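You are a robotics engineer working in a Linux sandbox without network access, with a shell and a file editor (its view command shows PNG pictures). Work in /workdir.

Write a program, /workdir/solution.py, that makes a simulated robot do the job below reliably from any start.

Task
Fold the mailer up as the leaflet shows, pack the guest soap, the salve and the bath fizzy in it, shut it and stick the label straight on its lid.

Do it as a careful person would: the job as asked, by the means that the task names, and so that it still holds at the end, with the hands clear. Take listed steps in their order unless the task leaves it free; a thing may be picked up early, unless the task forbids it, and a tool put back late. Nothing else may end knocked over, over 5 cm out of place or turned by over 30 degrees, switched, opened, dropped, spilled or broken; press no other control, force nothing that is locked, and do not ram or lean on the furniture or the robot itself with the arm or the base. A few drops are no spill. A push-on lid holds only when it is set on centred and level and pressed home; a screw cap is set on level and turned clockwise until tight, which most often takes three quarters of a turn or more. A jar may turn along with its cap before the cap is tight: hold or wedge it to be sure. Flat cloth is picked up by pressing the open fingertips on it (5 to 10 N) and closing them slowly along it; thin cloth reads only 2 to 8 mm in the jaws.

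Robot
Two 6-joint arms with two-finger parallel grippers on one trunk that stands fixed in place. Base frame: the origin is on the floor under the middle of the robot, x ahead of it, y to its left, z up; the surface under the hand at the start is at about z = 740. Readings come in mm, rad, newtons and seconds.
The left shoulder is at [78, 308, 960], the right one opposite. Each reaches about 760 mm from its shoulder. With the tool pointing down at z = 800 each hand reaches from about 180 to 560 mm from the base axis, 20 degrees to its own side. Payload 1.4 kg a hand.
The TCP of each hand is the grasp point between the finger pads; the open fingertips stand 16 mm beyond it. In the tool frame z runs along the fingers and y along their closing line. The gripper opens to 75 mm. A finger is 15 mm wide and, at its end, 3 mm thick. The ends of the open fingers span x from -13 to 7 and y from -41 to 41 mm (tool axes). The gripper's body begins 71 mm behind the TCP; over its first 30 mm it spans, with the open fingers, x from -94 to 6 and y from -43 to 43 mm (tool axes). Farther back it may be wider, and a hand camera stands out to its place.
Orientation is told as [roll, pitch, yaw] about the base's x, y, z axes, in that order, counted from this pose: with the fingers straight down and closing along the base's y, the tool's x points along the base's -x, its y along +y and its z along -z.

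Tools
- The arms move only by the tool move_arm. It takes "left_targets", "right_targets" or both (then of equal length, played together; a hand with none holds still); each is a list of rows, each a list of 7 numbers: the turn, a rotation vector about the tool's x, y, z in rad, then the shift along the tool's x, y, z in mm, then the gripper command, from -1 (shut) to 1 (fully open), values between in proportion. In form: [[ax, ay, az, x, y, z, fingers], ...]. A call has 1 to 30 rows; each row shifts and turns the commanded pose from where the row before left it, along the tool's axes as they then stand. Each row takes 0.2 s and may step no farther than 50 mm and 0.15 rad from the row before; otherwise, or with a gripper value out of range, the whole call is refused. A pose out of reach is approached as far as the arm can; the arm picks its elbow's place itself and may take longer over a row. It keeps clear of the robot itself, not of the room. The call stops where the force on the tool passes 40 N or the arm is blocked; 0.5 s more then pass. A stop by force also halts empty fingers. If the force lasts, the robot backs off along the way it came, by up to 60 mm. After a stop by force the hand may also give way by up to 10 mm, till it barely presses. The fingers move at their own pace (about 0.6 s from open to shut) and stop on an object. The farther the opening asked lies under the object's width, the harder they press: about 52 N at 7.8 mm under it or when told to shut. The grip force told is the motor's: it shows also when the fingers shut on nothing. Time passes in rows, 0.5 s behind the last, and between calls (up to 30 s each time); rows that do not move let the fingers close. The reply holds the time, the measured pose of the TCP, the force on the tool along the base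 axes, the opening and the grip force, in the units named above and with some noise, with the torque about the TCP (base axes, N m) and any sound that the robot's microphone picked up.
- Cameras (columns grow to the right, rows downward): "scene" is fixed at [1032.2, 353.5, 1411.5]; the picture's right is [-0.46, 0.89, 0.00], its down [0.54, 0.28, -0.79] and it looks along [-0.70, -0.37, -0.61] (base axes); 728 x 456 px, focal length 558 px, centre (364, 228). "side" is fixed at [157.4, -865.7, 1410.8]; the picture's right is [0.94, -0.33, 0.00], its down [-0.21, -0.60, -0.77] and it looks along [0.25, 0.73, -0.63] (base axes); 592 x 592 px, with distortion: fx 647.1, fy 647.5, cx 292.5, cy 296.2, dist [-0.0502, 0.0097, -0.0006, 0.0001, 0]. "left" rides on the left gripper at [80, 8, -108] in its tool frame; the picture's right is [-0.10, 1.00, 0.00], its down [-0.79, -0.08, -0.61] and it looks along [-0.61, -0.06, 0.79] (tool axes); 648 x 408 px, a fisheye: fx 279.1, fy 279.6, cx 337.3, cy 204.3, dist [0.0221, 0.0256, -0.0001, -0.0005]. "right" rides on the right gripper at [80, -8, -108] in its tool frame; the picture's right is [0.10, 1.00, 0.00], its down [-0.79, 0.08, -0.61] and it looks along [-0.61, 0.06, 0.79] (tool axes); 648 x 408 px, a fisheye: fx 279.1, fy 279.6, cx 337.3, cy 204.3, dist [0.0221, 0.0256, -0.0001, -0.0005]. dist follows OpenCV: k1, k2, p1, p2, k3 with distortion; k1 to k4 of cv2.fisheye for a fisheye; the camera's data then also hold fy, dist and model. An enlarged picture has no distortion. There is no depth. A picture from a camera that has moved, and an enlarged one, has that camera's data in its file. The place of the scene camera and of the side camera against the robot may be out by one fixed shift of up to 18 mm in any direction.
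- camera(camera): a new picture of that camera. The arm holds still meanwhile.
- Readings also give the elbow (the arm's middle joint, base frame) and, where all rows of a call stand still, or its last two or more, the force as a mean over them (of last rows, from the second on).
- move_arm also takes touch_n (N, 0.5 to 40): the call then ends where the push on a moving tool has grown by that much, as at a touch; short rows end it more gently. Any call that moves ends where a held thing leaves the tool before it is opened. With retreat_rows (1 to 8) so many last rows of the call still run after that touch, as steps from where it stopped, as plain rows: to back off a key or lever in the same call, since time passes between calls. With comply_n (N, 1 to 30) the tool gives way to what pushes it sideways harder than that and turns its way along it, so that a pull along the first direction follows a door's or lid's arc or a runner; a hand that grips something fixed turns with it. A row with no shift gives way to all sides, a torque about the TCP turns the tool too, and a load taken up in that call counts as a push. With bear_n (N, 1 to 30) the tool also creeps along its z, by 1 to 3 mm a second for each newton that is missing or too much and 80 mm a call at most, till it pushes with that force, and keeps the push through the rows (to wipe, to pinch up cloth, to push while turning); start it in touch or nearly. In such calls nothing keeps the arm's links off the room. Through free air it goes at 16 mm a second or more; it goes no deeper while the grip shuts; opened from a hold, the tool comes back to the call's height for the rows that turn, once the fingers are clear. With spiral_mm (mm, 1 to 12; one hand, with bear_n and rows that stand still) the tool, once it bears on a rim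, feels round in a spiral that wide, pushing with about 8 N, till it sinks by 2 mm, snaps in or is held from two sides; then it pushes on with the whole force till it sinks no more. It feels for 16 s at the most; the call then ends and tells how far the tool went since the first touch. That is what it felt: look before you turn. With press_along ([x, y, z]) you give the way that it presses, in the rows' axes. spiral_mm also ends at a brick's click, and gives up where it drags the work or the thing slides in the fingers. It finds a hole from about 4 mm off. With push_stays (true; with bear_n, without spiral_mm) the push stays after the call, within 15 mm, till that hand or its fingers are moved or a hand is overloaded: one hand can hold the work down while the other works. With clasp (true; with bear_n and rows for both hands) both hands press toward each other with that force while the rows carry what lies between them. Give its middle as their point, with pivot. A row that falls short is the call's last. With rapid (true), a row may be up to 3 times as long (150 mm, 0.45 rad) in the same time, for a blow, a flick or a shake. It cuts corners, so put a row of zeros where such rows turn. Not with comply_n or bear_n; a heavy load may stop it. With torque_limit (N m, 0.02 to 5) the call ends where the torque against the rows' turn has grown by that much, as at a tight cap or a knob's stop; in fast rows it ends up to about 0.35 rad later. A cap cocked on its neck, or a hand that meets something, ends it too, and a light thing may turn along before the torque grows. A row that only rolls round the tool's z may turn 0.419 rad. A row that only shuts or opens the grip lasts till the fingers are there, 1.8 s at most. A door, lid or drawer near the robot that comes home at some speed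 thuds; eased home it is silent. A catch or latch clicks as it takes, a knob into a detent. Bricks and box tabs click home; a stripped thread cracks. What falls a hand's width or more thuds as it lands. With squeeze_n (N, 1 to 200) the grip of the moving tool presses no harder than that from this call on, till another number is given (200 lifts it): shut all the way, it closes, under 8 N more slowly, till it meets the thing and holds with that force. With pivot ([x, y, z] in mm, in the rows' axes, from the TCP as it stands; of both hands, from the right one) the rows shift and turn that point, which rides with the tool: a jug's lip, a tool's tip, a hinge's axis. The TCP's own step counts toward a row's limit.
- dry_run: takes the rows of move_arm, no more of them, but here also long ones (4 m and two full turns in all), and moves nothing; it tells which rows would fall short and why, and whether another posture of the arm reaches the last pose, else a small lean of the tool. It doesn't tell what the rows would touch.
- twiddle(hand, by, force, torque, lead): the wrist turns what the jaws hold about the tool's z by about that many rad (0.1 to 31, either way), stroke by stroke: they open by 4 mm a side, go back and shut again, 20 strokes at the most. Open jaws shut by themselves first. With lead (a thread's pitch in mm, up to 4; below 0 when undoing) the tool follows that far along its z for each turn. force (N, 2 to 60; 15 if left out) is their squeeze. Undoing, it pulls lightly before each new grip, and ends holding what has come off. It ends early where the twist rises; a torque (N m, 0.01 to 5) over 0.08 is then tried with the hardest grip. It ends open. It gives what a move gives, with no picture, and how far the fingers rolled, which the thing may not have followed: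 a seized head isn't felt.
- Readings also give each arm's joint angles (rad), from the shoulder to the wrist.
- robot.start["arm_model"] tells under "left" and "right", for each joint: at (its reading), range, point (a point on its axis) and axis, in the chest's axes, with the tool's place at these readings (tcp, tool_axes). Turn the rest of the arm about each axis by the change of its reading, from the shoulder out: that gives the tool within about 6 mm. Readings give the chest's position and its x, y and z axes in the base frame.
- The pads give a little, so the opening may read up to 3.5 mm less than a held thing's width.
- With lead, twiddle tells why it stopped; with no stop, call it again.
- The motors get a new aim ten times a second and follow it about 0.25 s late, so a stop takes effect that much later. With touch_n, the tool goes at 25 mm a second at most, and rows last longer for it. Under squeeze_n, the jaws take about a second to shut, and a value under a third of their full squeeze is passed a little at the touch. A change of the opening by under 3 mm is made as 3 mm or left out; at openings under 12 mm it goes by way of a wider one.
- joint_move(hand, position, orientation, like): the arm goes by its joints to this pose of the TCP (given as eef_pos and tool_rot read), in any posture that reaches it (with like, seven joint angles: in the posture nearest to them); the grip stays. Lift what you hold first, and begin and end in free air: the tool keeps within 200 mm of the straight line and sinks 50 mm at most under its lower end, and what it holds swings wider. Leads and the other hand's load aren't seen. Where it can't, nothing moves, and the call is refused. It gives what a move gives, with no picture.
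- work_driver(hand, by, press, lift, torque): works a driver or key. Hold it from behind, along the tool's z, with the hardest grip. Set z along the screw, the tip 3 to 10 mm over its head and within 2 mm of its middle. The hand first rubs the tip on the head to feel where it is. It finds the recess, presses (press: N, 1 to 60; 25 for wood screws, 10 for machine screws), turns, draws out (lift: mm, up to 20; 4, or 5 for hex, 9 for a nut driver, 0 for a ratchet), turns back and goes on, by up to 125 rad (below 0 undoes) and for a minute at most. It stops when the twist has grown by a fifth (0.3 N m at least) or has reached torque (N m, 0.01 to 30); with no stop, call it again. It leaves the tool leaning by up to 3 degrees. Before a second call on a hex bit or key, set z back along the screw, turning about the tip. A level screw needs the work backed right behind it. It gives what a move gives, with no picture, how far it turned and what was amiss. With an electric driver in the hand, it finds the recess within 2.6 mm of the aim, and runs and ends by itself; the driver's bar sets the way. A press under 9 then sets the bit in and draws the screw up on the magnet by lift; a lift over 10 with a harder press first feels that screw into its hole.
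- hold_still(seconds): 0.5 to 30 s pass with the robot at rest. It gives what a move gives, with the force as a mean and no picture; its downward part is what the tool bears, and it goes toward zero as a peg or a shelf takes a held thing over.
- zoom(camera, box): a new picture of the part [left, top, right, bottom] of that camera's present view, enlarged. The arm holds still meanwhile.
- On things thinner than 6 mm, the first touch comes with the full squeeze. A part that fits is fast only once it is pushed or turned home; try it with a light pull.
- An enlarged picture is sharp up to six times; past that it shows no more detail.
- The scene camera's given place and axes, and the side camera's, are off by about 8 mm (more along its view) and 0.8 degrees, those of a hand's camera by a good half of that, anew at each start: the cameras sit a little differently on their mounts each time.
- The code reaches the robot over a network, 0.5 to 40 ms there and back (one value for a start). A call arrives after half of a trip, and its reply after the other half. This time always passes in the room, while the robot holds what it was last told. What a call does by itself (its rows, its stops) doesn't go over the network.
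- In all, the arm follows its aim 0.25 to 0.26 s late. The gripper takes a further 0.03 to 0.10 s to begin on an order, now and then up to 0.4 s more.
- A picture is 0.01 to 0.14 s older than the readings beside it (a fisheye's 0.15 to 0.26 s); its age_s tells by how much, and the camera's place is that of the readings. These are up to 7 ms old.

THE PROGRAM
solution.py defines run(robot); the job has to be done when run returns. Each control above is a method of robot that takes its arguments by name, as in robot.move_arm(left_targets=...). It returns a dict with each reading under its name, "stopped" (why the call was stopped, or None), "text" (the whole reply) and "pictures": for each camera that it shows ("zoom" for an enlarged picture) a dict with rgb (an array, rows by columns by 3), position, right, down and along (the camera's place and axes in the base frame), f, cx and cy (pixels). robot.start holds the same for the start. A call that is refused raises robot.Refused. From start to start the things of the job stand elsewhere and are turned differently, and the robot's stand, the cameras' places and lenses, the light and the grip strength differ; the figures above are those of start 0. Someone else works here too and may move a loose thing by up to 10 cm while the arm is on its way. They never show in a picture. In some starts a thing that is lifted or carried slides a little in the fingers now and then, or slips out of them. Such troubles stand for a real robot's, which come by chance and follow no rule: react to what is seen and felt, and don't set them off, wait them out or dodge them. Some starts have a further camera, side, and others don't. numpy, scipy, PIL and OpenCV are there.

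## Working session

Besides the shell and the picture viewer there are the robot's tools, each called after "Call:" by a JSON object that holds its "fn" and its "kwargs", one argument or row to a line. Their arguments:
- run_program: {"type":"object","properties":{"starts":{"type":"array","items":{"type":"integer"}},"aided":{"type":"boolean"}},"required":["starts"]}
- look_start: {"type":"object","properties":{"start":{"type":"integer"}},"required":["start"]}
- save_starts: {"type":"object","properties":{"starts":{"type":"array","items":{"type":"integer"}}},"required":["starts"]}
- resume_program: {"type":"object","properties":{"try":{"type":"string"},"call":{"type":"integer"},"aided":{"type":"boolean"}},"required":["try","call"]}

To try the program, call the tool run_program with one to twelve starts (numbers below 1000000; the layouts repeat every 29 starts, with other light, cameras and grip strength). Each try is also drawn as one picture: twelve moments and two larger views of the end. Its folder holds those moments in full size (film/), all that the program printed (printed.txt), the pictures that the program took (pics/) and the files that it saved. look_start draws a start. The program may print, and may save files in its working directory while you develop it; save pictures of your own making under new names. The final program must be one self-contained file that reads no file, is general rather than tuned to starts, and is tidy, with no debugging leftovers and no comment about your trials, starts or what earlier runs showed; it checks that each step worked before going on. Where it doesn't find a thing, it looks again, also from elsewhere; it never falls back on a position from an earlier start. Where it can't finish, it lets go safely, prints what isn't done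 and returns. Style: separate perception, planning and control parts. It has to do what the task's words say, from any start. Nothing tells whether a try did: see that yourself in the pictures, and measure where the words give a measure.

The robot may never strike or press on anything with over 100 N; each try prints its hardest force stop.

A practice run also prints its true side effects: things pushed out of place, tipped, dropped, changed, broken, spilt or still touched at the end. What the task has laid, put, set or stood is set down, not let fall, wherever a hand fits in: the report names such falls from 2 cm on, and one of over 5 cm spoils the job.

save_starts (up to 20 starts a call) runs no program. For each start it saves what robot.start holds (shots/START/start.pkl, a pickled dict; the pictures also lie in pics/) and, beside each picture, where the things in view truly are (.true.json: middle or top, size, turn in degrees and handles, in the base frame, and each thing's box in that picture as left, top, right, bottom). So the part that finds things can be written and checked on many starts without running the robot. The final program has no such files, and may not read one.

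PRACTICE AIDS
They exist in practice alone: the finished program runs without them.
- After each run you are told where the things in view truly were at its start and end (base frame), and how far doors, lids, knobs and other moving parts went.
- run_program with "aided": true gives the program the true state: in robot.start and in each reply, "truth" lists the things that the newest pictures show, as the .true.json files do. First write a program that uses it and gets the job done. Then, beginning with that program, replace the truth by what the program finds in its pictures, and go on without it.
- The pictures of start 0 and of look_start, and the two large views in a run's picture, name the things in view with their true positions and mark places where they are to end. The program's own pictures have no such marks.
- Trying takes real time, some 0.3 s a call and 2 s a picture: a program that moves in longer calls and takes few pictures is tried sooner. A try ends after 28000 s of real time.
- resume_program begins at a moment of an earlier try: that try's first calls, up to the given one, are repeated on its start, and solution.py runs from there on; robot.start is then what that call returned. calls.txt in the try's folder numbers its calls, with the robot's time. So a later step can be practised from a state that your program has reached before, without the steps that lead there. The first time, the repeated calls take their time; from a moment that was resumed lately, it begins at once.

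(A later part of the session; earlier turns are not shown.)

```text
truly, at the end (base frame, mm): mailer middle [384.0, -5.0, 741.0], turned -90.0 degrees; label middle [381.0, -27.0, 799.0], turned -88.0 degrees; gift order tray middle [401.0, 340.0, 747.0], turned 4.0 degrees; label feeder middle [378.0, -450.0, 777.0], turned -103.0 degrees; mailer right wall top middle [384.0, -100.0, 800.0], turned to 81.0 degrees (shut 90.0, open 0.0); mailer left wall top middle [384.0, 90.0, 800.0], turned to 81.1 degrees (shut 90.0, open 0.0); mailer right front ear middle [352.0, -100.0, 770.0], turned to 89.5 degrees (shut 90.0, open 0.0); mailer right outer wall middle [384.0, -103.0, 771.0], turned to 89.6 degrees (shut 90.0, open 0.0); mailer left front ear middle [352.0, 90.0, 770.0], turned to 89.5 degrees (shut 90.0, open 0.0); mailer right inner wall middle [384.0, -96.0, 772.0], turned to 98.2 degrees (shut 90.0, open 0.0); mailer right lid wing middle [384.0, -91.0, 776.0], turned to 91.1 degrees (shut 90.0, open 0.0); mailer left outer wall middle [384.0, 94.0, 771.0], turned to 89.6 degrees (shut 90.0, open 0.0); mailer left inner wall middle [384.0, 87.0, 772.0], turned to 98.1 degrees (shut 90.0, open 0.0); mailer left lid wing middle [384.0, 82.0, 776.0], turned to 90.7 degrees (shut 90.0, open 0.0); body lotion bottle middle [267.0, 614.0, 842.0], turned 1.0 degrees; body wash bottle middle [268.0, 618.0, 1155.0], turned -3.0 degrees
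truly, parts that move: mailer back wall turns from 90 (shut) to 0 (open) degrees: -0 at the start, -0 to 91.3 on the way, 91.3 at the end; mailer front wall turns from 90 (shut) to 0 (open) degrees: 0 at the start, 0 to 95.6 on the way, 89.1 at the end; mailer left outer wall turns from 90 (shut) to 0 (open) degrees: -0 at the start, -5.8 to 90.4 on the way, 89.6 at the end; mailer left inner wall turns from 90 (shut) to 0 (open) degrees: 0 at the start, -1.2 to 109.6 on the way, 98.1 at the end; mailer left back ear turns from 90 (shut) to 0 (open) degrees: 0 at the start, -0.1 to 133 on the way, 89.5 at the end; mailer left front ear turns from 90 (shut) to 0 (open) degrees: -0 at the start, -0 to 144.7 on the way, 89.5 at the end; mailer left wall top turns from 90 (shut) to 0 (open) degrees: 0 at the start, -1.7 to 99.3 on the way, 81.1 at the end; mailer right outer wall turns from 90 (shut) to 0 (open) degrees: -0 at the start, -4.7 to 90.4 on the way, 89.6 at the end

start 46: the program ran to its end; ended at 909 s after 595 calls; force stops 0; side effects: none; picture: runs/093_start46/film.png
truly, at the start (base frame, mm): mailer middle [214.0, -201.0, 741.0], turned -112.0 degrees; guest soap middle [220.0, 176.0, 757.0], turned 135.0 degrees; mailer inside top [217.0, -203.0, 743.0], turned -112.0 degrees; salve middle [294.0, 199.0, 756.0], turned 127.0 degrees; bath fizzy middle [284.0, 279.0, 756.0], turned -48.0 degrees; label middle [432.0, -520.0, 815.0], turned -56.0 degrees; mailer lid middle [371.0, -265.0, 741.0], turned to -0.0 degrees (shut 90.0, open 0.0); mailer right lid wing middle [331.0, -366.0, 741.0], turned to 0.0 degrees (shut 90.0, open 0.0); mailer tuck flap middle [445.0, -295.0, 741.0], turned to -0.0 degrees (shut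 90.0, open 0.0); mailer back wall middle [293.0, -233.0, 741.0], turned to -0.0 degrees (shut 90.0, open 0.0); mailer left inner wall middle [285.0, -24.0, 741.0], turned to 0.0 degrees (shut 90.0, open 0.0); mailer right back ear middle [247.0, -344.0, 741.0], turned to 0.0 degrees (shut 90.0, open 0.0); gift order tray middle [261.0, 213.0, 747.0], turned 132.0 degrees; mailer left wall top middle [273.0, -53.0, 741.0], turned to 0.0 degrees (shut 90.0, open 0.0); mailer left lid wing middle [412.0, -165.0, 741.0], turned to 0.0 degrees (shut 90.0, open 0.0); label feeder middle [463.0, -499.0, 777.0], turned -56.0 degrees
truly, at the end (base frame, mm): mailer middle [412.0, -15.0, 741.0], turned -78.0 degrees; label middle [414.0, -33.0, 799.0], turned -74.0 degrees; gift order tray middle [261.0, 213.0, 747.0], turned 132.0 degrees; mailer right wall top middle [433.0, -108.0, 800.0], turned to 82.7 degrees (shut 90.0, open 0.0); mailer right front ear middle [401.0, -115.0, 769.0], turned to 89.5 degrees (shut 90.0, open 0.0); body lotion bottle middle [334.0, 561.0, 842.0], turned -2.0 degrees; mailer left wall top middle [392.0, 78.0, 800.0], turned to 81.0 degrees (shut 90.0, open 0.0); body lotion bottle middle [217.0, 564.0, 842.0], turned 1.0 degrees; body wash bottle middle [335.0, 572.0, 1155.0], turned 0.0 degrees; body wash bottle middle [218.0, 568.0, 1155.0], turned -3.0 degrees; mailer right outer wall middle [433.0, -112.0, 771.0], turned to 89.6 degrees (shut 90.0, open 0.0); mailer right inner wall middle [432.0, -105.0, 772.0], turned to 96.5 degrees (shut 90.0, open 0.0); mailer right lid wing middle [431.0, -100.0, 776.0], turned to 91.2 degrees (shut 90.0, open 0.0); label feeder middle [463.0, -499.0, 777.0], turned -56.0 degrees; mailer left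 outer wall middle [391.0, 81.0, 771.0], turned to 89.6 degrees (shut 90.0, open 0.0); mailer left inner wall middle [393.0, 74.0, 772.0], turned to 98.2 degrees (shut 90.0, open 0.0)
truly, parts that move: mailer lid turns from 90 (shut) to 0 (open) degrees: -0 at the start, -3.7 to 91.3 on the way, 91.3 at the end; mailer right lid wing turns from 90 (shut) to 0 (open) degrees: 0 at the start, -12.8 to 162.4 on the way, 91.2 at the end; mailer tuck flap turns from 90 (shut) to 0 (open) degrees: -0 at the start, -0 to 144.2 on the way, 88.3 at the end; mailer back wall turns from 90 (shut) to 0 (open) degrees: -0 at the start, -0 to 91.3 on the way, 91.1 at the end; mailer left inner wall turns from 90 (shut) to 0 (open) degrees: 0 at the start, -1.4 to 104.5 on the way, 98.2 at the end; mailer right back ear turns from 90 (shut) to 0 (open) degrees: 0 at the start, 0 to 137.7 on the way, 89.5 at the end; mailer left wall top turns from 90 (shut) to 0 (open) degrees: 0 at the start, -2.1 to 99.4 on the way, 81 at the end; mailer left lid wing turns from 90 (shut) to 0 (open) degrees: 0 at the start, 0 to 163.2 on the way, 89 at the end

start 48: the program ran to its end; ended at 129 s after 110 calls; force stops 0; side effects: wj mailer left back ear is still touched; wj mailer right inner is still touched; wj mailer left side is still touched; picture: runs/093_start48/film.png
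truly, at the start (base frame, mm): mailer middle [291.0, -41.0, 741.0], turned -114.0 degrees; guest soap middle [468.0, 233.0, 757.0], turned 118.0 degrees; mailer inside top [295.0, -42.0, 743.0], turned -114.0 degrees; salve middle [546.0, 233.0, 756.0], turned 110.0 degrees; bath fizzy middle [560.0, 312.0, 756.0], turned -65.0 degrees; label middle [415.0, -429.0, 815.0], turned -118.0 degrees; body lotion bottle middle [267.0, 614.0, 842.0], turned 1.0 degrees; mailer back wall middle [370.0, -76.0, 741.0], turned to -0.0 degrees (shut 90.0, open 0.0); mailer right back ear middle [319.0, -184.0, 741.0], turned to 0.0 degrees (shut 90.0, open 0.0); body lotion bottle middle [149.0, 616.0, 842.0], turned 0.0 degrees; mailer right outer wall middle [239.0, -157.0, 741.0], turned to -0.0 degrees (shut 90.0, open 0.0); body lotion bottle middle [383.0, 611.0, 842.0], turned -2.0 degrees; body lotion bottle middle [209.0, 656.0, 842.0], turned 7.0 degrees; mailer right wall top middle [226.0, -186.0, 741.0], turned to 0.0 degrees (shut 90.0, open 0.0); mailer lid middle [446.0, -110.0, 741.0], turned to -0.0 degrees (shut 90.0, open 0.0); body lotion bottle middle [326.0, 656.0, 842.0], turned 4.0 degrees
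truly, at the end (base frame, mm): mailer middle [269.0, -45.0, 742.0], turned -82.0 degrees; guest soap middle [468.0, 233.0, 757.0], turned 118.0 degrees; mailer inside top [273.0, -44.0, 743.0], turned -82.0 degrees; salve middle [546.0, 233.0, 756.0], turned 110.0 degrees; bath fizzy middle [560.0, 312.0, 756.0], turned -65.0 degrees; label middle [415.0, -429.0, 815.0], turned -118.0 degrees; mailer left back ear middle [336.0, 85.0, 742.0], turned to -0.0 degrees (shut 90.0, open 0.0); mailer right inner wall middle [295.0, -235.0, 741.0], turned to 0.1 degrees (shut 90.0, open 0.0); mailer right wall top middle [291.0, -203.0, 741.0], turned to -0.1 degrees (shut 90.0, open 0.0); mailer left wall top middle [247.0, 114.0, 742.0], turned to 0.0 degrees (shut 90.0, open 0.0); mailer left outer wall middle [251.0, 81.0, 742.0], turned to -0.0 degrees (shut 90.0, open 0.0); mailer right outer wall middle [287.0, -171.0, 742.0], turned to -0.0 degrees (shut 90.0, open 0.0); mailer left inner wall middle [243.0, 145.0, 742.0], turned to 0.0 degrees (shut 90.0, open 0.0); mailer right back ear middle [369.0, -152.0, 742.0], turned to 0.0 degrees (shut 90.0, open 0.0); mailer left lid wing middle [423.0, 86.0, 742.0], turned to 0.0 degrees (shut 90.0, open 0.0); mailer right front ear middle [202.0, -175.0, 742.0], turned to 0.0 degrees (shut 90.0, open 0.0)
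truly, parts that move: mailer back wall turns from 90 (shut) to 0 (open) degrees: -0 at the start, -0 to -0 on the way, -0 at the end; mailer right back ear turns from 90 (shut) to 0 (open) degrees: 0 at the start, 0 to 0 on the way, 0 at the end; mailer right outer wall turns from 90 (shut) to 0 (open) degrees: -0 at the start, -0 to -0 on the way, -0 at the end; mailer right wall top turns from 90 (shut) to 0 (open) degrees: 0 at the start, -0.1 to 0 on the way, -0.1 at the end; mailer lid turns from 90 (shut) to 0 (open) degrees: -0 at the start, -0 to -0 on the way, -0 at the end; mailer right inner wall turns from 90 (shut) to 0 (open) degrees: 0 at the start, 0 to 0.1 on the way, 0.1 at the end; mailer right lid wing turns from 90 (shut) to 0 (open) degrees: 0 at the start, 0 to 0 on the way, 0 at the end; mailer left inner wall turns from 90 (shut) to 0 (open) degrees: 0 at the start, 0 to 0 on the way, 0 at the end
```

```bash
cd /workdir && ./s.sh 3
```

```text
06:43
--- runs/093_start19
    fit loose label 3.8,-9.0,4.5,0.0
===== end call 565
FINISHED
--- runs/093_start29
    fit loose label 0.8,-4.5,5.3,0.0
===== end call 602
FINISHED
--- runs/093_start31
#592   observe shut_lid None 389,-70,-86 moved -3,-5,-2 lid=68(69)   0.7s
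FAILED shut_lid the lid doesn't stay shut
#592 t903 at L(-386,-72,220) F(-0,-0,0) g0.0 R(35,-40,168) F(0,1,-2) g47.7 |  | off -2,-1,-0 z0 tilt0
--- runs/093_start32
    fit loose label 5.3,-3.4,4.9,0.0
===== end call 549
FINISHED
--- runs/093_start34
    fit loose label None
FAILED stick_label the label isn't straight on the lid
#570 t843 at L(-315,-90,218) F(0,4,0) g0.0 R(308,-90,218) F(-1,1,-1) g0.0 |  
--- runs/093_start36
   !![106] heard: thud, thud
#106 t131 place_blank L(-186,-83,82) F(0,3,-2) g0.0 R(207,-74,84) F(-1,-0,-3) g0.0 |  | off 23,-204,24 z-618 tilt127
FAILED place_blank the mailer doesn't look as it should
#126 t150 at L(-186,-83,83) F(1,1,-3) g0.0 R(207,-74,84) F(0,1,-2) g0.0 |  | off 75,-81,12 z-688 tilt159
--- runs/093_start38
    fit loose label 1.1,-4.1,3.0,0.0
===== end call 581
FINISHED
--- runs/093_start41
    fit loose label -0.0,3.0,3.0,0.0
===== end call 587
FINISHED
--- runs/093_start44
#547   observe shut_lid None 382,-37,-89 moved -1,-3,-2 lid=70(71) ERR 2.5,-0.3,-0.1  0.7s
FAILED shut_lid the lid doesn't stay shut
#547 t835 at L(-348,-85,218) F(-0,-1,-3) g0.0 R(34,-42,167) F(0,-0,-2) g48.4 |  | off -2,0,0 z0 tilt0
--- runs/093_start45
    fit loose label -0.8,-2.2,7.5,0.0
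FAILED stick_label the label isn't straight on the lid
#567 t841 at L(-310,-84,220) F(0,-1,-1) g0.0 R(311,-88,219) F(1,3,1) g0.0 |  | off 0,1,-1 z0 tilt0
--- runs/093_start46
    fit loose label -2.2,-2.6,4.9,0.0
===== end call 595
FINISHED
--- runs/093_start48
   !![106] left hand out of reach, approached as far as the arm can: row 1 (row 1: the arm would meet the robot's body; short by 3.0 mm and 0.0 rad)
   !![106] left hand out of reach, approached as far as the arm can: row 1 (row 1: the arm would meet the robot's body; short by 3.0 mm and 0.0 rad)
FAILED place_blank an arm was held up (out of reach)
#106 t128 at L(-139,-46,1) F(-4,6,12) g0.0 R(150,108,2) F(-5,-0,5) g0.0 |  | off 13,-18,32 z1 tilt0
```

```bash
cd /workdir && ./lg.sh 093 36 place_blank; ./lg.sh 093 48 place_blank; grep -a "table_edge" runs/093_start36/log.txt runs/093_start48/log.txt; sed -n 40,70p src/48_places.py
```

```text
===== place_blank call 93
    plan_place flat 421,-46,-94 (-64) -> 350,-51,-93 (26) 1.9s
#100 place_blank L(-194,0,12) F(-1,-6,2) g0.0 R(198,0,13) F(0,-1,3) g0.0 
#101 place_blank L(-184,-61,2) F(-4,11,23) g0.0 R(208,-71,1) F(2,6,13) g0.0 | off 10,-53,-1
   !![106] heard: thud, thud
#106 place_blank L(-186,-83,82) F(0,3,-2) g0.0 R(207,-74,84) F(-1,0,-3) g0.0 | off 23,-204,24 z-618 tilt127
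FAILED place_blank the mailer doesn't look as it should
#126 at L(-186,-83,83) F(1,1,-3) g0.0 R(207,-74,84) F(0,1,-2) g0.0 | off 75,-81,12 z-688 tilt159
===== place_blank call 93
    plan_place flat 290,-42,-115 (-148) -> 264,-39,-77 (25) 2.1s
#100 place_blank L(-119,85,11) F(1,-1,3) g0.0 R(195,-1,12) F(-1,-1,3) g0.0 
#102 place_blank L(-135,-42,1) F(-3,4,11) g0.0 R(149,107,2) F(6,-4,6) g0.0 | off 13,-18,32
   !![106] left hand out of reach, approached as far as the arm can: row 1 (row 1: the arm would meet the robot's body; short by 3.0 mm and 0.0 rad)
FAILED place_blank an arm was held up (out of reach)
#106 at L(-139,-46,1) F(-4,6,12) g0.0 R(150,108,2) F(-5,0,5) g0.0 | off 13,-18,32
runs/093_start36/log.txt:    find_table_edge 299 0.1s
runs/093_start48/log.txt:    find_table_edge 149 0.1s


def plan_place(room, box, stage, *later):
    """The place near the present one that suits a stage of the work, and if it can, later ones."""
    def want(stage, place):
        return np.linalg.norm(np.maximum(26 - room_for(room, stage, on_table(*place)), 0), 4)

    def cost(place, later=later):
        return (want(stage, place) ** 2 + sum(min(want(name, place), 30) for name in later) + (place[2] + 90) ** 2 / 10
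                + np.linalg.norm(place - place_of(box)) / 6 + np.linalg.norm(place[:2] - (360, -40)) / 10)

    start = min((np.array([x, y, -90]) for x in range(260, 501, 40) for y in range(-200, 51, 25)),
                key=lambda place: cost(place, ()))
    simplex = np.vstack([start, start + np.diag([20, 20, 4])])
    return on_table(*minimize(cost, start, method="Nelder-Mead",
                              options={"initial_simplex": simplex, "xatol": 2, "fatol": 2, "maxfev": 90}).x)


def step_towards(room, box, goal):
    """Where one drag can take the flat blank on its way to a goal, without pushing anything."""
    def merit(change):
        gap = min(room.clearance(apply(on_table(*start + share * change), points)).min() for share in (0.5, 1))
        return 10 * min(gap, 12) - np.linalg.norm((change - way) * (1, 1, 3))

    start, points = place_of(box), mailer_points({})
    way = place_of(goal) - start
    way *= min(1, 75 / (np.hypot(*way[:2]) + 1.3 * abs(way[2])))
    return on_table(*start + climb(merit, way, (8, 8, 3), 1))
```

View /workdir/runs/093_start36/film.png

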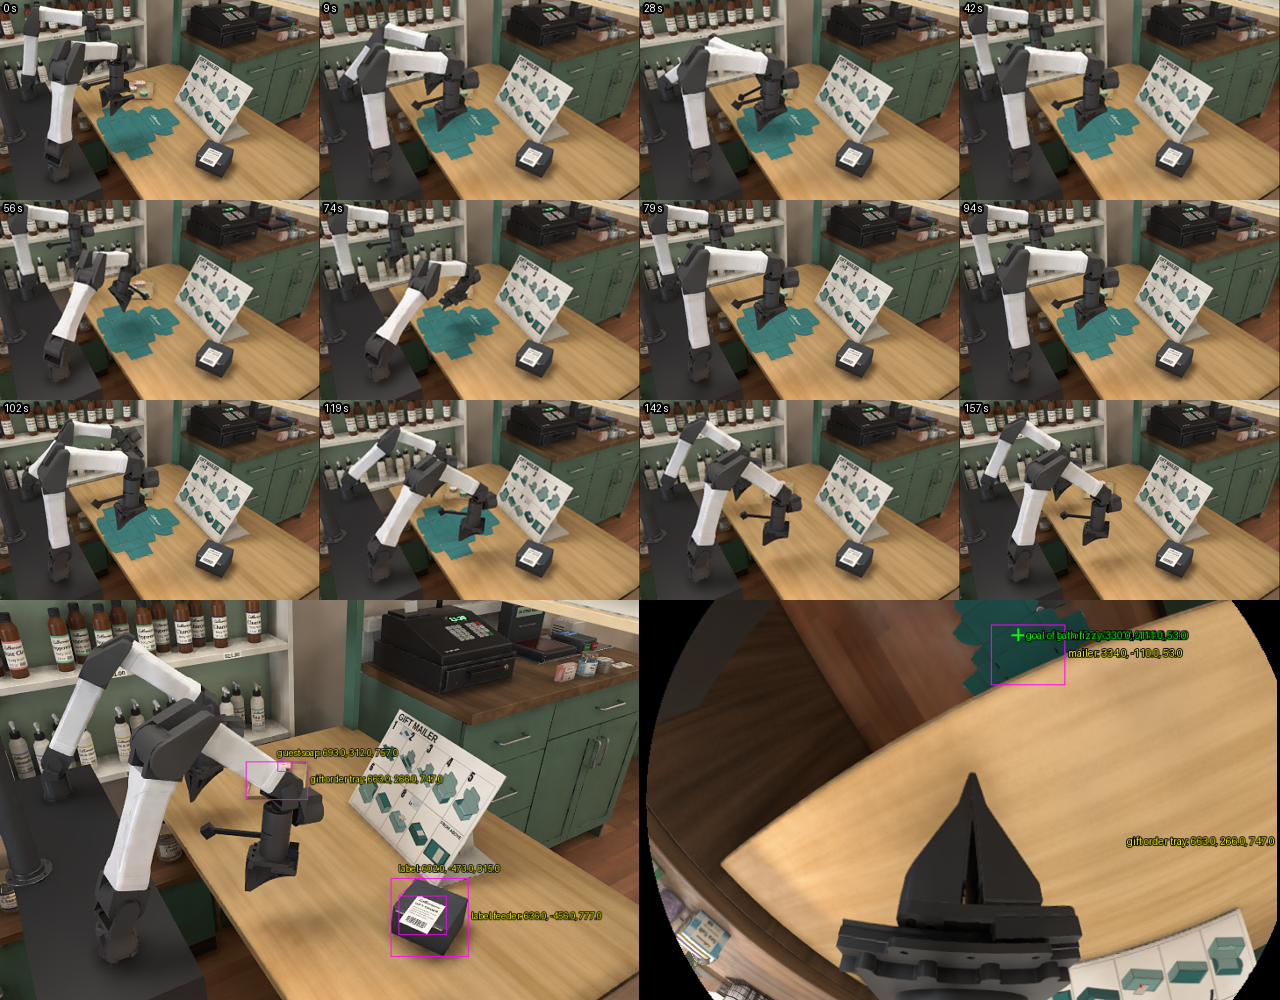

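```bash
cd /workdir && ./lg.sh 091 36 place_blank | head -8; sed -n 98,108p runs/093_start36/calls.txt | cut -c1-250; grep -n "DRAG_EXCESS =" src/*; cat > exp/e56.py <<'E'
def run(robot):
    job=begin(robot); self=job
    goal = plan_place(self.room, self.box, "flat", "walls")
    self.observe()
    strokes=plan_drag(self.room, self.box, step_towards(self.room, self.box, goal))
    self.travel({hand: self.path(hand, stroke)[0][0] for hand, stroke in strokes.items()})
    self.go_both({hand: stroke[1:2] for hand, stroke in strokes.items()}, 100)
    self.go_both({hand: stroke[2:-2] for hand, stroke in strokes.items()}, 30)
    ends = {hand: self.box @ for_hand(hand, stroke)[-3].pose for hand, stroke in strokes.items()}
    for _ in range(2):
        self.rig.wait(); status(job,'wait')
        self.rig.move({hand: [(pose((*(end - self.rig.tip(hand))[:2, 3], 0)) @ self.rig.aim(hand), 0.0)] for hand, end in ends.items()}, 30); status(job,'corr')
    peek(job,'pressed',rad=260)
    self.go_both({hand: stroke[-2:-1] for hand, stroke in strokes.items()}, 30)
    for up in (6,12,20,40,74):
        self.go_both({hand: [stroke[-2].but((0,0,up))] for hand, stroke in strokes.items()}, 60)
    for i in range(4): self.rig.wait(); status(job,'wait')
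    peek(job,'up',rad=260)
E
python build.py exp/e56.py runs/093_start36/ck_place_blank.pkl
```

```text
===== place_blank call 93
    plan_place flat 420,-45,-94 (-63) -> 347,-47,-92 (26) 1.4s
#100 place_blank L(-194,0,12) F(-2,-4,3) g0.0 R(197,0,13) F(0,-3,3) g0.0 
#101 place_blank L(-186,-64,2) F(-3,12,23) g0.0 R(205,-69,1) F(3,8,16) g0.0 | off 8,-55,0
#106 place_blank L(-187,-90,83) F(1,2,-3) g0.0 R(204,-75,82) F(0,0,-2) g0.0 | off 8,-150,-12
#116   observe place_blank None 270,-42,-107 moved 8,-149,-13    4.0s
#118 place_blank L(-195,0,12) F(-1,1,2) g0.0 R(195,-3,11) F(3,-2,2) g0.0 | off 0,0,1
#119 place_blank L(-209,21,5) F(2,-3,9) g0.0 R(175,100,1) F(-1,-3,1) g0.0 | off -11,9,-1
98 112.4 s zoom
99 118.8 s move_arm
100 120.2 s move_arm
101 125.2 s move_arm
102 126.2 s hold_still
103 127.6 s move_arm
104 128.6 s hold_still
105 129.6 s move_arm
106 131.3 s move_arm
107 132.3 s hold_still
108 132.4 s zoom
src/40_plan.py:8:DRAG_EXCESS = 1.15  # fingertips creep on the card that they drag
resume at call 93
```

Call:
{"fn": "resume_program", "kwargs": {
  "try": "093_start36",
  "call": 93,
  "aided": true
}}

```text
start 36: the program ran to its end; ended at 139 s after 26 calls; force stops 0; side effects: none; picture: runs/094_start36/film.png
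truly, at the start (base frame, mm): mailer middle [421.0, -42.0, 741.0], turned -95.0 degrees; guest soap middle [693.0, 312.0, 757.0], turned -30.0 degrees; mailer inside top [425.0, -43.0, 743.0], turned -95.0 degrees; salve middle [627.0, 271.0, 756.0], turned -38.0 degrees; bath fizzy middle [657.0, 196.0, 756.0], turned 147.0 degrees; label middle [602.0, -473.0, 815.0], turned -65.0 degrees; mailer right front ear middle [328.0, -155.0, 741.0], turned to -0.0 degrees (shut 90.0, open 0.0); mailer right outer wall middle [411.0, -170.0, 741.0], turned to -0.0 degrees (shut 90.0, open 0.0); mailer front wall middle [337.0, -36.0, 741.0], turned to 0.0 degrees (shut 90.0, open 0.0); mailer right wall top middle [409.0, -202.0, 741.0], turned to 0.0 degrees (shut 90.0, open 0.0); mailer right inner wall middle [406.0, -234.0, 741.0], turned to 0.0 degrees (shut 90.0, open 0.0); mailer left inner wall middle [437.0, 149.0, 741.0], turned to 0.0 degrees (shut 90.0, open 0.0); mailer left front ear middle [347.0, 84.0, 741.0], turned to -0.0 degrees (shut 90.0, open 0.0); mailer left wall top middle [434.0, 117.0, 741.0], turned to 0.0 degrees (shut 90.0, open 0.0); mailer right back ear middle [496.0, -169.0, 741.0], turned to 0.0 degrees (shut 90.0, open 0.0); mailer left outer wall middle [432.0, 85.0, 741.0], turned to -0.0 degrees (shut 90.0, open 0.0)
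truly, at the end (base frame, mm): mailer middle [297.0, -44.0, 741.0], turned -103.0 degrees; guest soap middle [693.0, 312.0, 757.0], turned -30.0 degrees; mailer inside top [301.0, -45.0, 743.0], turned -103.0 degrees; salve middle [627.0, 271.0, 756.0], turned -38.0 degrees; bath fizzy middle [657.0, 196.0, 756.0], turned 147.0 degrees; label middle [602.0, -473.0, 815.0], turned -65.0 degrees; mailer left inner wall middle [341.0, 143.0, 742.0], turned to 0.1 degrees (shut 90.0, open 0.0); mailer left wall top middle [333.0, 112.0, 742.0], turned to -0.1 degrees (shut 90.0, open 0.0); mailer right back ear middle [351.0, -180.0, 742.0], turned to 0.0 degrees (shut 90.0, open 0.0); mailer left outer wall middle [326.0, 80.0, 742.0], turned to 0.0 degrees (shut 90.0, open 0.0); mailer right inner wall middle [252.0, -230.0, 742.0], turned to 0.7 degrees (shut 90.0, open 0.0); mailer right wall top middle [260.0, -199.0, 742.0], turned to -0.5 degrees (shut 90.0, open 0.0); mailer right outer wall middle [267.0, -168.0, 742.0], turned to 0.3 degrees (shut 90.0, open 0.0); mailer left back ear middle [406.0, 54.0, 742.0], turned to 0.0 degrees (shut 90.0, open 0.0); mailer right lid wing middle [437.0, -188.0, 742.0], turned to 0.1 degrees (shut 90.0, open 0.0); mailer left front ear middle [242.0, 92.0, 741.0], turned to -0.0 degrees (shut 90.0, open 0.0)
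truly, parts that move: mailer right front ear turns from 90 (shut) to 0 (open) degrees: -0 at the start, -0 to -0 on the way, 0 at the end; mailer right outer wall turns from 90 (shut) to 0 (open) degrees: -0 at the start, -0 to 0.3 on the way, 0.3 at the end; mailer front wall turns from 90 (shut) to 0 (open) degrees: 0 at the start, 0 to 0 on the way, 0 at the end; mailer right wall top turns from 90 (shut) to 0 (open) degrees: 0 at the start, -0.5 to 0 on the way, -0.5 at the end; mailer right inner wall turns from 90 (shut) to 0 (open) degrees: 0 at the start, 0 to 0.7 on the way, 0.7 at the end; mailer left inner wall turns from 90 (shut) to 0 (open) degrees: 0 at the start, 0 to 0.1 on the way, 0.1 at the end; mailer left front ear turns from 90 (shut) to 0 (open) degrees: -0 at the start, -0 to -0 on the way, -0 at the end; mailer left wall top turns from 90 (shut) to 0 (open) degrees: 0 at the start, -0.1 to 0 on the way, -0.1 at the end
```

```bash
cd /workdir && cat runs/094_start36/log.txt | cut -c1-170
```

```text
    plan_place flat 421,-46,-94 (-64) -> 350,-51,-93 (26) 1.5s
#98   observe  None 421,-46,-94 moved 0,-0,0    0.5s
#100 t119  L(-194,1,12) F(-1,-2,2) g0.0 R(197,0,13) F(-0,-1,2) g0.0 |  | off -0,0,-0 z0 tilt0
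#101 t124  L(-184,-61,2) F(-3,12,22) g0.0 R(208,-71,1) F(-1,9,17) g0.0 |  | off 10,-54,-0 z1 tilt0
#102 t125 wait L(-184,-61,2) F(-5,11,22) g0.0 R(208,-71,1) F(1,8,16) g0.0 |  | off 10,-54,-0 z1 tilt0
#103 t126 corr L(-182,-79,0) F(-4,13,25) g0.0 R(209,-80,2) F(2,6,14) g0.0 |  | off 12,-66,-0 z1 tilt0
#104 t128 wait L(-182,-79,0) F(-5,13,25) g0.0 R(209,-80,2) F(2,6,13) g0.0 |  | off 12,-66,-0 z1 tilt0
#105 t128 corr L(-182,-83,-0) F(-3,13,25) g0.0 R(208,-79,2) F(2,3,13) g0.0 |  | off 12,-68,1 z1 tilt0
#108 t131  L(-184,-83,10) F(-1,-6,2) g0.0 R(207,-78,10) F(-1,2,-3) g0.0 |  | off 13,-123,-8 z0 tilt0
#109 t131  L(-184,-84,14) F(0,1,-3) g0.0 R(207,-78,15) F(-0,2,-3) g0.0 |  | off 13,-123,-8 z0 tilt0
#110 t132  L(-184,-84,21) F(1,1,-2) g0.0 R(207,-78,21) F(-2,3,-4) g0.0 |  | off 13,-123,-8 z0 tilt0
#111 t133  L(-183,-84,29) F(-1,-1,-4) g0.0 R(207,-77,29) F(-0,-1,-3) g0.0 |  | off 13,-123,-8 z0 tilt0
#112 t134  L(-183,-83,48) F(-1,-1,-3) g0.0 R(207,-75,50) F(1,1,-2) g0.0 |  | off 13,-123,-8 z0 tilt0
#113 t135  L(-183,-83,82) F(0,1,-3) g0.0 R(207,-76,84) F(-0,-0,-4) g0.0 |  | off 13,-123,-8 z0 tilt0
#114 t136 wait L(-183,-83,83) F(0,1,-2) g0.0 R(207,-76,84) F(1,-1,-3) g0.0 |  | off 13,-123,-8 z0 tilt0
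#115 t137 wait L(-183,-83,83) F(0,2,-3) g0.0 R(207,-76,84) F(-0,0,-3) g0.0 |  | off 13,-123,-8 z0 tilt0
#116 t138 wait L(-183,-83,83) F(-1,2,-3) g0.0 R(207,-76,84) F(-1,2,-3) g0.0 |  | off 13,-123,-8 z0 tilt0
#117 t139 wait L(-183,-83,83) F(1,2,-3) g0.0 R(207,-76,84) F(-0,0,-3) g0.0 |  | off 13,-123,-8 z0 tilt0
```

```bash
cd /workdir && cat > tmp/e.py <<'E'
from rep import *
cut('src/55_worker.py','        self.go_both({hand: stroke[2:-2]','    def better_place','''        ends = {hand: self.box @ for_hand(hand, stroke)[-3].pose for hand, stroke in strokes.items()}
        with contextlib.suppress(Blocked):
            self.go_both({hand: stroke[2:-2] for hand, stroke in strokes.items()}, 30)
            for _ in range(2):
                self.rig.wait()
                self.rig.move({hand: [(pose((*(end - self.rig.tip(hand))[:2, 3], 0)) @ self.rig.aim(hand), 0.0)]
                               for hand, end in ends.items()}, 30)
        self.lift_off()

    def lift_off(self):
        """The hands stop pulling before they stop pressing, or they would flick the card away."""
        self.rig.wait()
        spots = {hand: self.here(hand) for hand in HANDS}
        self.go_both({hand: [spot.but(force=newtons * DOWN) for newtons in (8, 8, 5, 2, 0)] + [spot.but((0, 0, 6))]
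                      for hand, spot in spots.items()}, 20)
        self.go_both({hand: [spot.but((0, 0, 80))] for hand, spot in spots.items()}, 120)

''')
E
./py tmp/e.py; for s in 31 44 19; do ./lg.sh 093 $s fold_tuck stick_label; done; grep -ah "observe shut_lid" runs/09[13]*/log.txt | cut -c30-100
```

```text
===== fold_tuck call 560
#561 fold_tuck R(35,59,175) F(0,-1,0) g2.2 | off 0,-1,1
#563 fold_tuck R(37,49,169) F(1,2,5) g2.2 | tuck=80 | off 2,-3,0
#564 held L(-85,31,99) F(0,-2,2) g2.2 R(37,49,168) F(-1,2,4) g2.2 | off 2,-3,0
#565 fold_tuck R(68,22,209) F(-1,4,0) g36.1 | tuck=44 | off 0,-2,0
===== shut_lid call 566
#572   observe start_lid right 392,-71,-85 moved 2,0,0   
#573 start_lid R(40,51,132) F(1,-7,2) g34.8 | lf=90 tuck=146 | off 0,1,2
    held_up -1.9
#575 release_flap L(-85,-22,112) F(4,2,-3) g20.0 | off 0,1,2
#577 start_lid R(41,0,103) F(-1,4,1) g35.2 | lid=39 back=91 | off 0,1,2 z2 tilt2
#582   observe start_lid None 394,-72,-84 moved 2,2,1 lid=38(39) pitch=-2(2)  
   !![583] stopped in row 3 (right hand): the held thing left the tool; 
#585 shut_lid R(32,-41,58) F(1,1,23) g47.7 | lid=88 tuck=91 | off -5,-5,-2
#586 held L(-392,-62,220) F(1,0,-1) g0.0 R(32,-41,58) F(2,1,24) g47.7 | off -5,-5,-2
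#587 shut_lid R(30,-46,168) F(1,1,-4) g47.7 | tuck=103 lid=69 | off -5,-5,-2
#592   observe shut_lid None 389,-70,-86 moved -3,-5,-2 lid=68(69)  
FAILED shut_lid the lid doesn't stay shut
#592 at L(-386,-72,220) F(0,0,0) g0.0 R(35,-40,168) F(0,1,-2) g47.7 | off -2,-1,0
===== fold_tuck call 517
#518 fold_tuck R(34,58,174) F(-3,5,1) g2.0 
#520 fold_tuck R(37,50,169) F(-3,2,4) g2.1 | lf=89 tuck=79 | off 6,-2,0
#521 held L(-83,30,98) F(-1,-5,1) g2.0 R(37,50,169) F(-2,2,4) g2.0 | off 6,-2,0
#522 fold_tuck R(64,21,208) F(-3,3,0) g36.0 | tuck=44 | off 4,0,0
===== shut_lid call 523
#529   observe start_lid right 384,-36,-89 moved 6,0,0   
#530 start_lid R(38,50,134) F(3,-7,2) g34.7 | tuck=144 | off -1,3,2
    held_up 0.8
#532 release_flap L(-88,-22,112) F(3,3,-4) g20.0 | off -1,3,2
#534 start_lid R(38,-2,105) F(2,1,4) g35.0 | lid=39 back=91 | off -1,3,2 z3 tilt3
#539   observe start_lid None 385,-37,-87 moved 1,2,2 lid=39(39) pitch=-3(3)  
#540 shut_lid R(36,-41,57) F(1,0,24) g48.4 | lid=88 tuck=91 | off -3,-3,-1
#541 held L(-350,-78,218) F(1,0,-3) g0.0 R(36,-41,57) F(0,2,22) g48.4 | off -3,-3,-1
#542 shut_lid R(32,-46,167) F(2,-1,-2) g48.4 | lid=71 tuck=102 | off -3,-3,-1
#547   observe shut_lid None 382,-37,-89 moved -1,-3,-2 lid=70(71) ERR 2.5,-0.3,-0.1 
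FAILED shut_lid the lid doesn't stay shut
#547 at L(-348,-85,218) F(0,-1,-3) g0.0 R(34,-42,167) F(0,0,-2) g48.4 | off -2,0,0
===== fold_tuck call 483
#484 fold_tuck R(36,58,174) F(-2,0,1) g2.0 | off 1,0,-1
#486 fold_tuck R(38,50,170) F(-2,4,4) g2.0 | lf=89 tuck=79 | off 7,-2,-1
#487 held L(-81,29,98) F(1,-5,2) g2.0 R(38,50,170) F(-1,4,4) g2.0 | off 7,-2,-1
#488 fold_tuck R(64,22,210) F(-3,4,0) g35.9 | tuck=44 | off 5,0,0
===== shut_lid call 489
#495   observe start_lid right 391,-25,-89 moved 5,0,0   
#496 start_lid R(38,50,135) F(3,-7,3) g34.7 | tuck=144 | off 0,3,1
    held_up 1.1
#498 release_flap L(-89,-21,112) F(2,2,-4) g19.9 | off 0,3,1
#500 start_lid R(38,-2,106) F(0,1,4) g35.1 | lid=39 back=91 | off 0,3,1 z2 tilt2
#505   observe start_lid None 392,-25,-88 moved 0,2,1 lid=40(39) pitch=-2(2)  
#506 shut_lid R(36,-41,55) F(2,-1,17) g48.4 | lid=91 tuck=88 | off 0,0,-2
#507 held L(-338,-88,219) F(-1,0,-2) g0.0 R(36,-41,55) F(1,0,18) g48.4 | off 0,0,-2
#508 shut_lid R(33,-47,167) F(0,0,-3) g48.4 | off 0,0,-2
#513   observe shut_lid None 391,-25,-89 moved 0,-2,-1 lid=80(91)  
===== stick_label call 515
383,-14,-91 moved -0,-1,-2 lid=85(91) ERR 2.6,-0.3,-0.2  0.6s
387,-27,-91 moved 1,-2,-2 lid=79(91)   0.6s
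383,-46,-87 moved -1,-3,-2 lid=91(91)   0.6s
383,17,-92 moved -2,-1,-1 lid=84(91)   0.6s
386,1,-89 moved -2,-3,-1 lid=91(91)   0.6s
390,-8,-91 moved -2,-2,-2 lid=85(91)   0.6s
385,-39,-89 moved 1,1,-0 lid=15(13) tuck=86(86)   0.6s
391,-25,-89 moved 0,-2,-1 lid=80(91)   0.6s
381,-48,-88 moved -2,-3,-2 lid=90(91)   0.6s
389,-70,-86 moved -3,-5,-2 lid=68(69)   0.7s
385,-9,-90 moved -1,-3,-2 lid=83(91)   0.6s
383,-5,-90 moved 0,-0,-2 lid=86(91)   0.6s
385,-6,-90 moved 0,-0,-1 lid=83(91)   0.6s
398,25,-90 moved -6,1,-1 lid=86(91)   0.6s
382,-37,-89 moved -1,-3,-2 lid=70(71) ERR 2.5,-0.3,-0.1  0.7s
378,0,-89 moved -4,-3,-2 lid=83(91)   0.6s
387,-23,-87 moved -1,-1,-1 lid=81(91)   0.6s
```

```bash
cd /workdir && cat src/47_pack.py; for s in 45 19 34; do ./lg.sh 093 $s stick_label | tail -n +6; done; for d in runs/09[13]*; do echo $d $(grep -a "fit loose\|fit held" $d/log.txt | cut -c20-); done | grep ,
```

```text
LABEL_SPOT = pose((21, 0, 60))


def holding_label(tilt, slant, heading, opening=0.0):
    """Fingers round the near end of a label that lies at the origin; they bend that end up by `tilt`."""
    spot = np.array([slant / 4, -33, 0])
    flat = Waypoint(spot, heading, (0, -90), opening)
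    return flat.but(pose=turn_about((0, -22, 0), RIGHTWARD, -tilt) @ turn_about(spot, -DOWN, slant) @ flat.pose)


def hanging_label(hold):
    """The frame of the held label, which droops a little, in that of the fingertips."""
    return moved(inverse(holding_label(6, *hold[1:]).pose), 0, 0, 0, -6.5, -14)


def label_balls(hold):
    """Balls round the held label's free end, in the frame of the fingertips."""
    return [(*apply(hanging_label(hold), (x, 40, 0)), 10) for x in (-25, 0, 25)]


def plan_label(room, label, box):
    """The room (mm) that the right arm has, and its holds on the label at the feeder and on the lid."""
    def room_to_take(hold):
        return min(room.margin("right", label @ step.pose) for step in take_label(hold)[:3:2])

    def room_to_lay(hold):
        stroke = placed(LABEL_SPOT, leave_label(lay_label(hold)[-1]))[1:]
        over_lid = box_distance(finger_edges(stroke[0].pose, stroke[0].opening), 0, (98, 57, 60)).min()
        return min(14 + 3 * over_lid, *(room.margin("right", box @ step.pose) for step in stroke))

    def best_hold(room_to, turn):
        return max((min(22, room_to((tilt, *turn))) - tilt / 4, (tilt, *turn)) for tilt in range(24, 55, 6))

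    options = [(best_hold(room_to_take, turn), best_hold(room_to_lay, turn))
               for turn in itertools.product(range(-40, 41, 10), (0, 180))]
    (first, take), (second, lay) = max(options, key=lambda holds: holds[0][0] + holds[1][0] - abs(holds[0][1][1]) / 20)
    return min(first + take[0] / 4, second + lay[0] / 4), take, lay


def take_label(hold):
    around = holding_label(*hold, 28).but((0, -2, -5))
    pinch = holding_label(*hold).but((0, 0, 2))
    return [around.but((0, -30, 8)), around, pinch, pinch, pinch.but((0, 0, 25)), pinch.but((0, -5, 75))]


def lay_label(hold):
    """The hanging label's far end meets the lid first, and the rest is rolled down from there."""
    pinch = holding_label(*hold)
    origin = pinch.but(-pinch.pose[:3, 3] * (0, 1, 1))
    stroke = [origin.but((0, 45 - 77.5 * cosd(slope), 77.5 * sind(slope))) for slope in np.linspace(hold[0] + 16, 9, 6)]
    return [stroke[0].but((0, 0, 25)), *stroke]


def leave_label(pinch):
    apart = pinch.but(opening=12)
    return [apart, apart, apart.but((0, -32, 0))]


def dab(y):
    """The left hand's fingertips press the label down at one spot."""
    touch = Waypoint(apply(LABEL_SPOT, (0, y, 0)) * (-1, 1, 1), -10, (44, 16)).against(DOWN)
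    return [touch.but((0, 0, 10)), touch.but(force=10 * DOWN), touch.but(force=10 * DOWN), touch.but((0, 0, 10))]


def nudge():
    """A push on the end of the front wall turns the shut box a little."""
    touch = Waypoint((85, -62, 30), 0, (10, -20))
    return [touch.but(shift) for shift in ((0, -20, 60), (0, -15, 0), (0, 25, 0), (0, -10, 0), (0, -20, 60))]


    plan_label (22.0, (24, -10, 0), (36, -10, 0))
    sight_thing -1.9,-0.8,0.1
#532 peel_label R(362,113,154) F(1,0,-4) g0.2 | off 1,0,-1
    fit loose label 6.0,3.8,-5.6,0.0
#547 stick_label R(16,-7,125) F(0,-1,3) g0.2 | off -1,0,-1
#548 stick_label R(16,-37,75) F(3,-1,2) g0.2 | off -1,0,-1
#550 stick_label L(20,27,63) F(0,0,9) g0.0 | off -1,0,-1
#551 stick_label R(16,-68,74) F(-3,3,-2) g12.2 | off -1,0,-1
#552 stick_label R(36,-69,105) F(-5,1,-3) g12.2 | off -1,0,-1
#555 stick_label L(20,-31,72) F(0,0,-2) g0.0 | off -1,0,-1
#556 stick_label L(20,-30,112) F(1,1,-4) g0.0 | off -1,0,-1
#562   observe stick_label None 377,0,-90 moved -1,-1,0 lid=84(91)  
    fit loose label -0.8,-2.2,7.5,0.0
FAILED stick_label the label isn't straight on the lid
#567 at L(-310,-84,220) F(0,-1,-1) g0.0 R(311,-88,219) F(1,3,1) g0.0 | off 0,1,-1
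    plan_label (22.0, (24, -20, 0), (36, -20, 0))
    sight_thing -1.0,-0.2,-0.1
#529 peel_label R(385,-18,156) F(1,0,-3) g0.0 | off 0,2,-1
#541   observe fetch_label left 390,-25,-89 moved 0,-1,0  ERR 0.1,-2.8,0.7 
    fit loose label -1.5,10.5,-1.5,0.0
#544 stick_label R(20,-14,120) F(1,0,2) g0.0 | off 0,3,-1
#545 stick_label R(21,-42,73) F(-4,0,2) g0.0 | off 0,2,-1
#547 stick_label L(19,27,61) F(0,0,10) g0.0 | off 1,2,0
#548 stick_label R(21,-74,71) F(1,0,-1) g12.1 | off 1,1,-1
#549 stick_label R(41,-75,100) F(-6,0,-4) g12.1 | off 1,1,-1
#552 stick_label L(20,-30,73) F(-1,-3,-1) g0.0 | off 1,1,-1
#553 stick_label L(20,-30,113) F(1,1,-4) g0.0 | off 1,1,-1
#559   observe stick_label None 390,-25,-89 moved 0,0,0 lid=79(91)  
    fit loose label 3.8,-9.0,4.5,0.0
===== end call 565
FINISHED
    plan_label (22.0, (24, 0, 0), (36, 0, 0))
    sight_thing 1.3,0.2,-1.0
#535 peel_label R(383,142,156) F(0,5,-3) g0.0 
    fit loose label 2.2,5.3,-3.0,-0.0
#550 stick_label R(21,-9,122) F(-1,0,3) g0.0 
#551 stick_label R(21,-37,74) F(1,0,3) g0.0 
#553 stick_label L(15,29,62) F(-1,2,12) g0.0 
#554 stick_label R(20,-70,70) F(-3,1,-2) g12.2 | off 0,-2,0
#555 stick_label R(41,-70,101) F(-4,1,-3) g12.2 | off 0,-2,0
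#558 stick_label L(17,-28,70) F(0,-1,-2) g0.0 | off 0,-2,0
#559 stick_label L(16,-29,110) F(-2,-5,-1) g0.0 | off 0,-2,0
#565   observe stick_label None 382,-3,-90 moved -1,-1,-1 lid=80(91)  
    fit loose label None
FAILED stick_label the label isn't straight on the lid
#570 at L(-315,-90,218) F(0,4,0) g0.0 R(308,-90,218) F(-1,1,-1) g0.0 
runs/091_start18 -3.0,-7.5,0.0,-4.5
runs/091_start19 -7.5,-28.9,-18.0,-0.4
runs/091_start29 -4.5,-0.0,0.7,-6.0
runs/091_start33 4.5,3.4,-1.5,-6.0
runs/091_start40 -0.0,-6.0,-1.5,-4.5
runs/091_start43 -0.8,-6.0,0.0,-6.0
runs/093_start19 -1.5,10.5,-1.5,0.0 3.8,-9.0,4.5,0.0
runs/093_start29 2.6,5.6,-1.9,0.0 0.8,-4.5,5.3,0.0
runs/093_start32 0.8,4.5,-2.6,0.0 5.3,-3.4,4.9,0.0
runs/093_start34 2.2,5.3,-3.0,-0.0 None
runs/093_start38 -0.8,8.3,-0.0,0.0 1.1,-4.1,3.0,0.0
runs/093_start41 0.4,6.4,-1.5,0.0 -0.0,3.0,3.0,0.0
runs/093_start45 6.0,3.8,-5.6,0.0 -0.8,-2.2,7.5,0.0
runs/093_start46 5.2,6.7,-3.0,0.0 -2.2,-2.6,4.9,0.0
```

```bash
cd /workdir && cat > tmp/t8.py <<'E'
from vw import *
import re
ims=[]; out=[]
for s in (19,29,32,34,38,41,45,46):
    d=f'runs/093_start{s}'; hold=eval(re.findall(r'plan_label (\(.*\)) ',open(d+'/log.txt').read())[-3])[2]
    v=[v for v in load(d,'fetch_label') if v.obs is None][-1]; v.rgb=(v.rgb*v.gain).astype(np.float32)
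    g=v.tips['right'][0]@hanging_label(hold); f=fit_thing([v],'loose label',g)
    T={t['name']:t for t in v.truth}; t=T.get('label'); tt=None if t is None else (apply(inverse(g)@v.gauge,t['centre']).round(1),round(t['yaw']+place_of(v.gauge)[2]-place_of(g)[2],1),t.get('tilt'))
    print(s,hold,place_of(inverse(g)@f),tt); out.append((s,hold,v,g))
    px=v.pixels(apply(g,LABEL[0])); c=px.mean(0).astype(int); im=cv2.resize(np.clip(v.rgb,0,255).astype(np.uint8),None,fx=3,fy=3,interpolation=cv2.INTER_CUBIC)
    for fr,col in((g,(255,0,0)),(f,(0,0,255))): cv2.polylines(im,[np.round(3*v.pixels(apply(fr,LABEL[0]))+1).astype(np.int32)],True,col)
    im=np.pad(im,((300,300),(300,300),(0,0))); ims.append(im[3*c[1]+60:3*c[1]+540,3*c[0]+30:3*c[0]+570])
montage(ims,4,400); pickle.dump(out,open('tmp/held.pkl','wb'))
E
./py tmp/t8.py
```

```text
19 (36, -20, 0) [-1.5 10.5 -1.5] (array([-1.8,  7.2,  1.7]), np.float64(1.4), 42)
29 (36, -30, 0) [ 2.6  5.6 -1.9] (array([0.2, 2.7, 0.4]), np.float64(0.8), 41)
32 (36, -30, 0) [ 0.   4.5 -1.5] (array([ 0.2,  1.6, -1.2]), np.float64(-0.6), 41)
34 (36, 0, 0) [ 2.2  5.3 -3. ] (array([0.5, 6. , 1.8]), np.float64(-0.4), 42)
38 (36, -30, 0) [-0.8  8.3 -0. ] (array([-1. ,  6.4,  1.3]), np.float64(1.6), 42)
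41 (36, 30, 180) [ 0.4  6.4 -3. ] (array([0.5, 7.4, 0.3]), np.float64(-0.0), 43)
45 (36, 0, 0) [ 6.   3.8 -5.6] (array([3.3, 3.1, 0.7]), np.float64(-0.1), 42)
46 (30, 10, 180) [ 5.2  6.7 -3. ] (array([1.4, 4.8, 0.7]), np.float64(0.2), 37)
```

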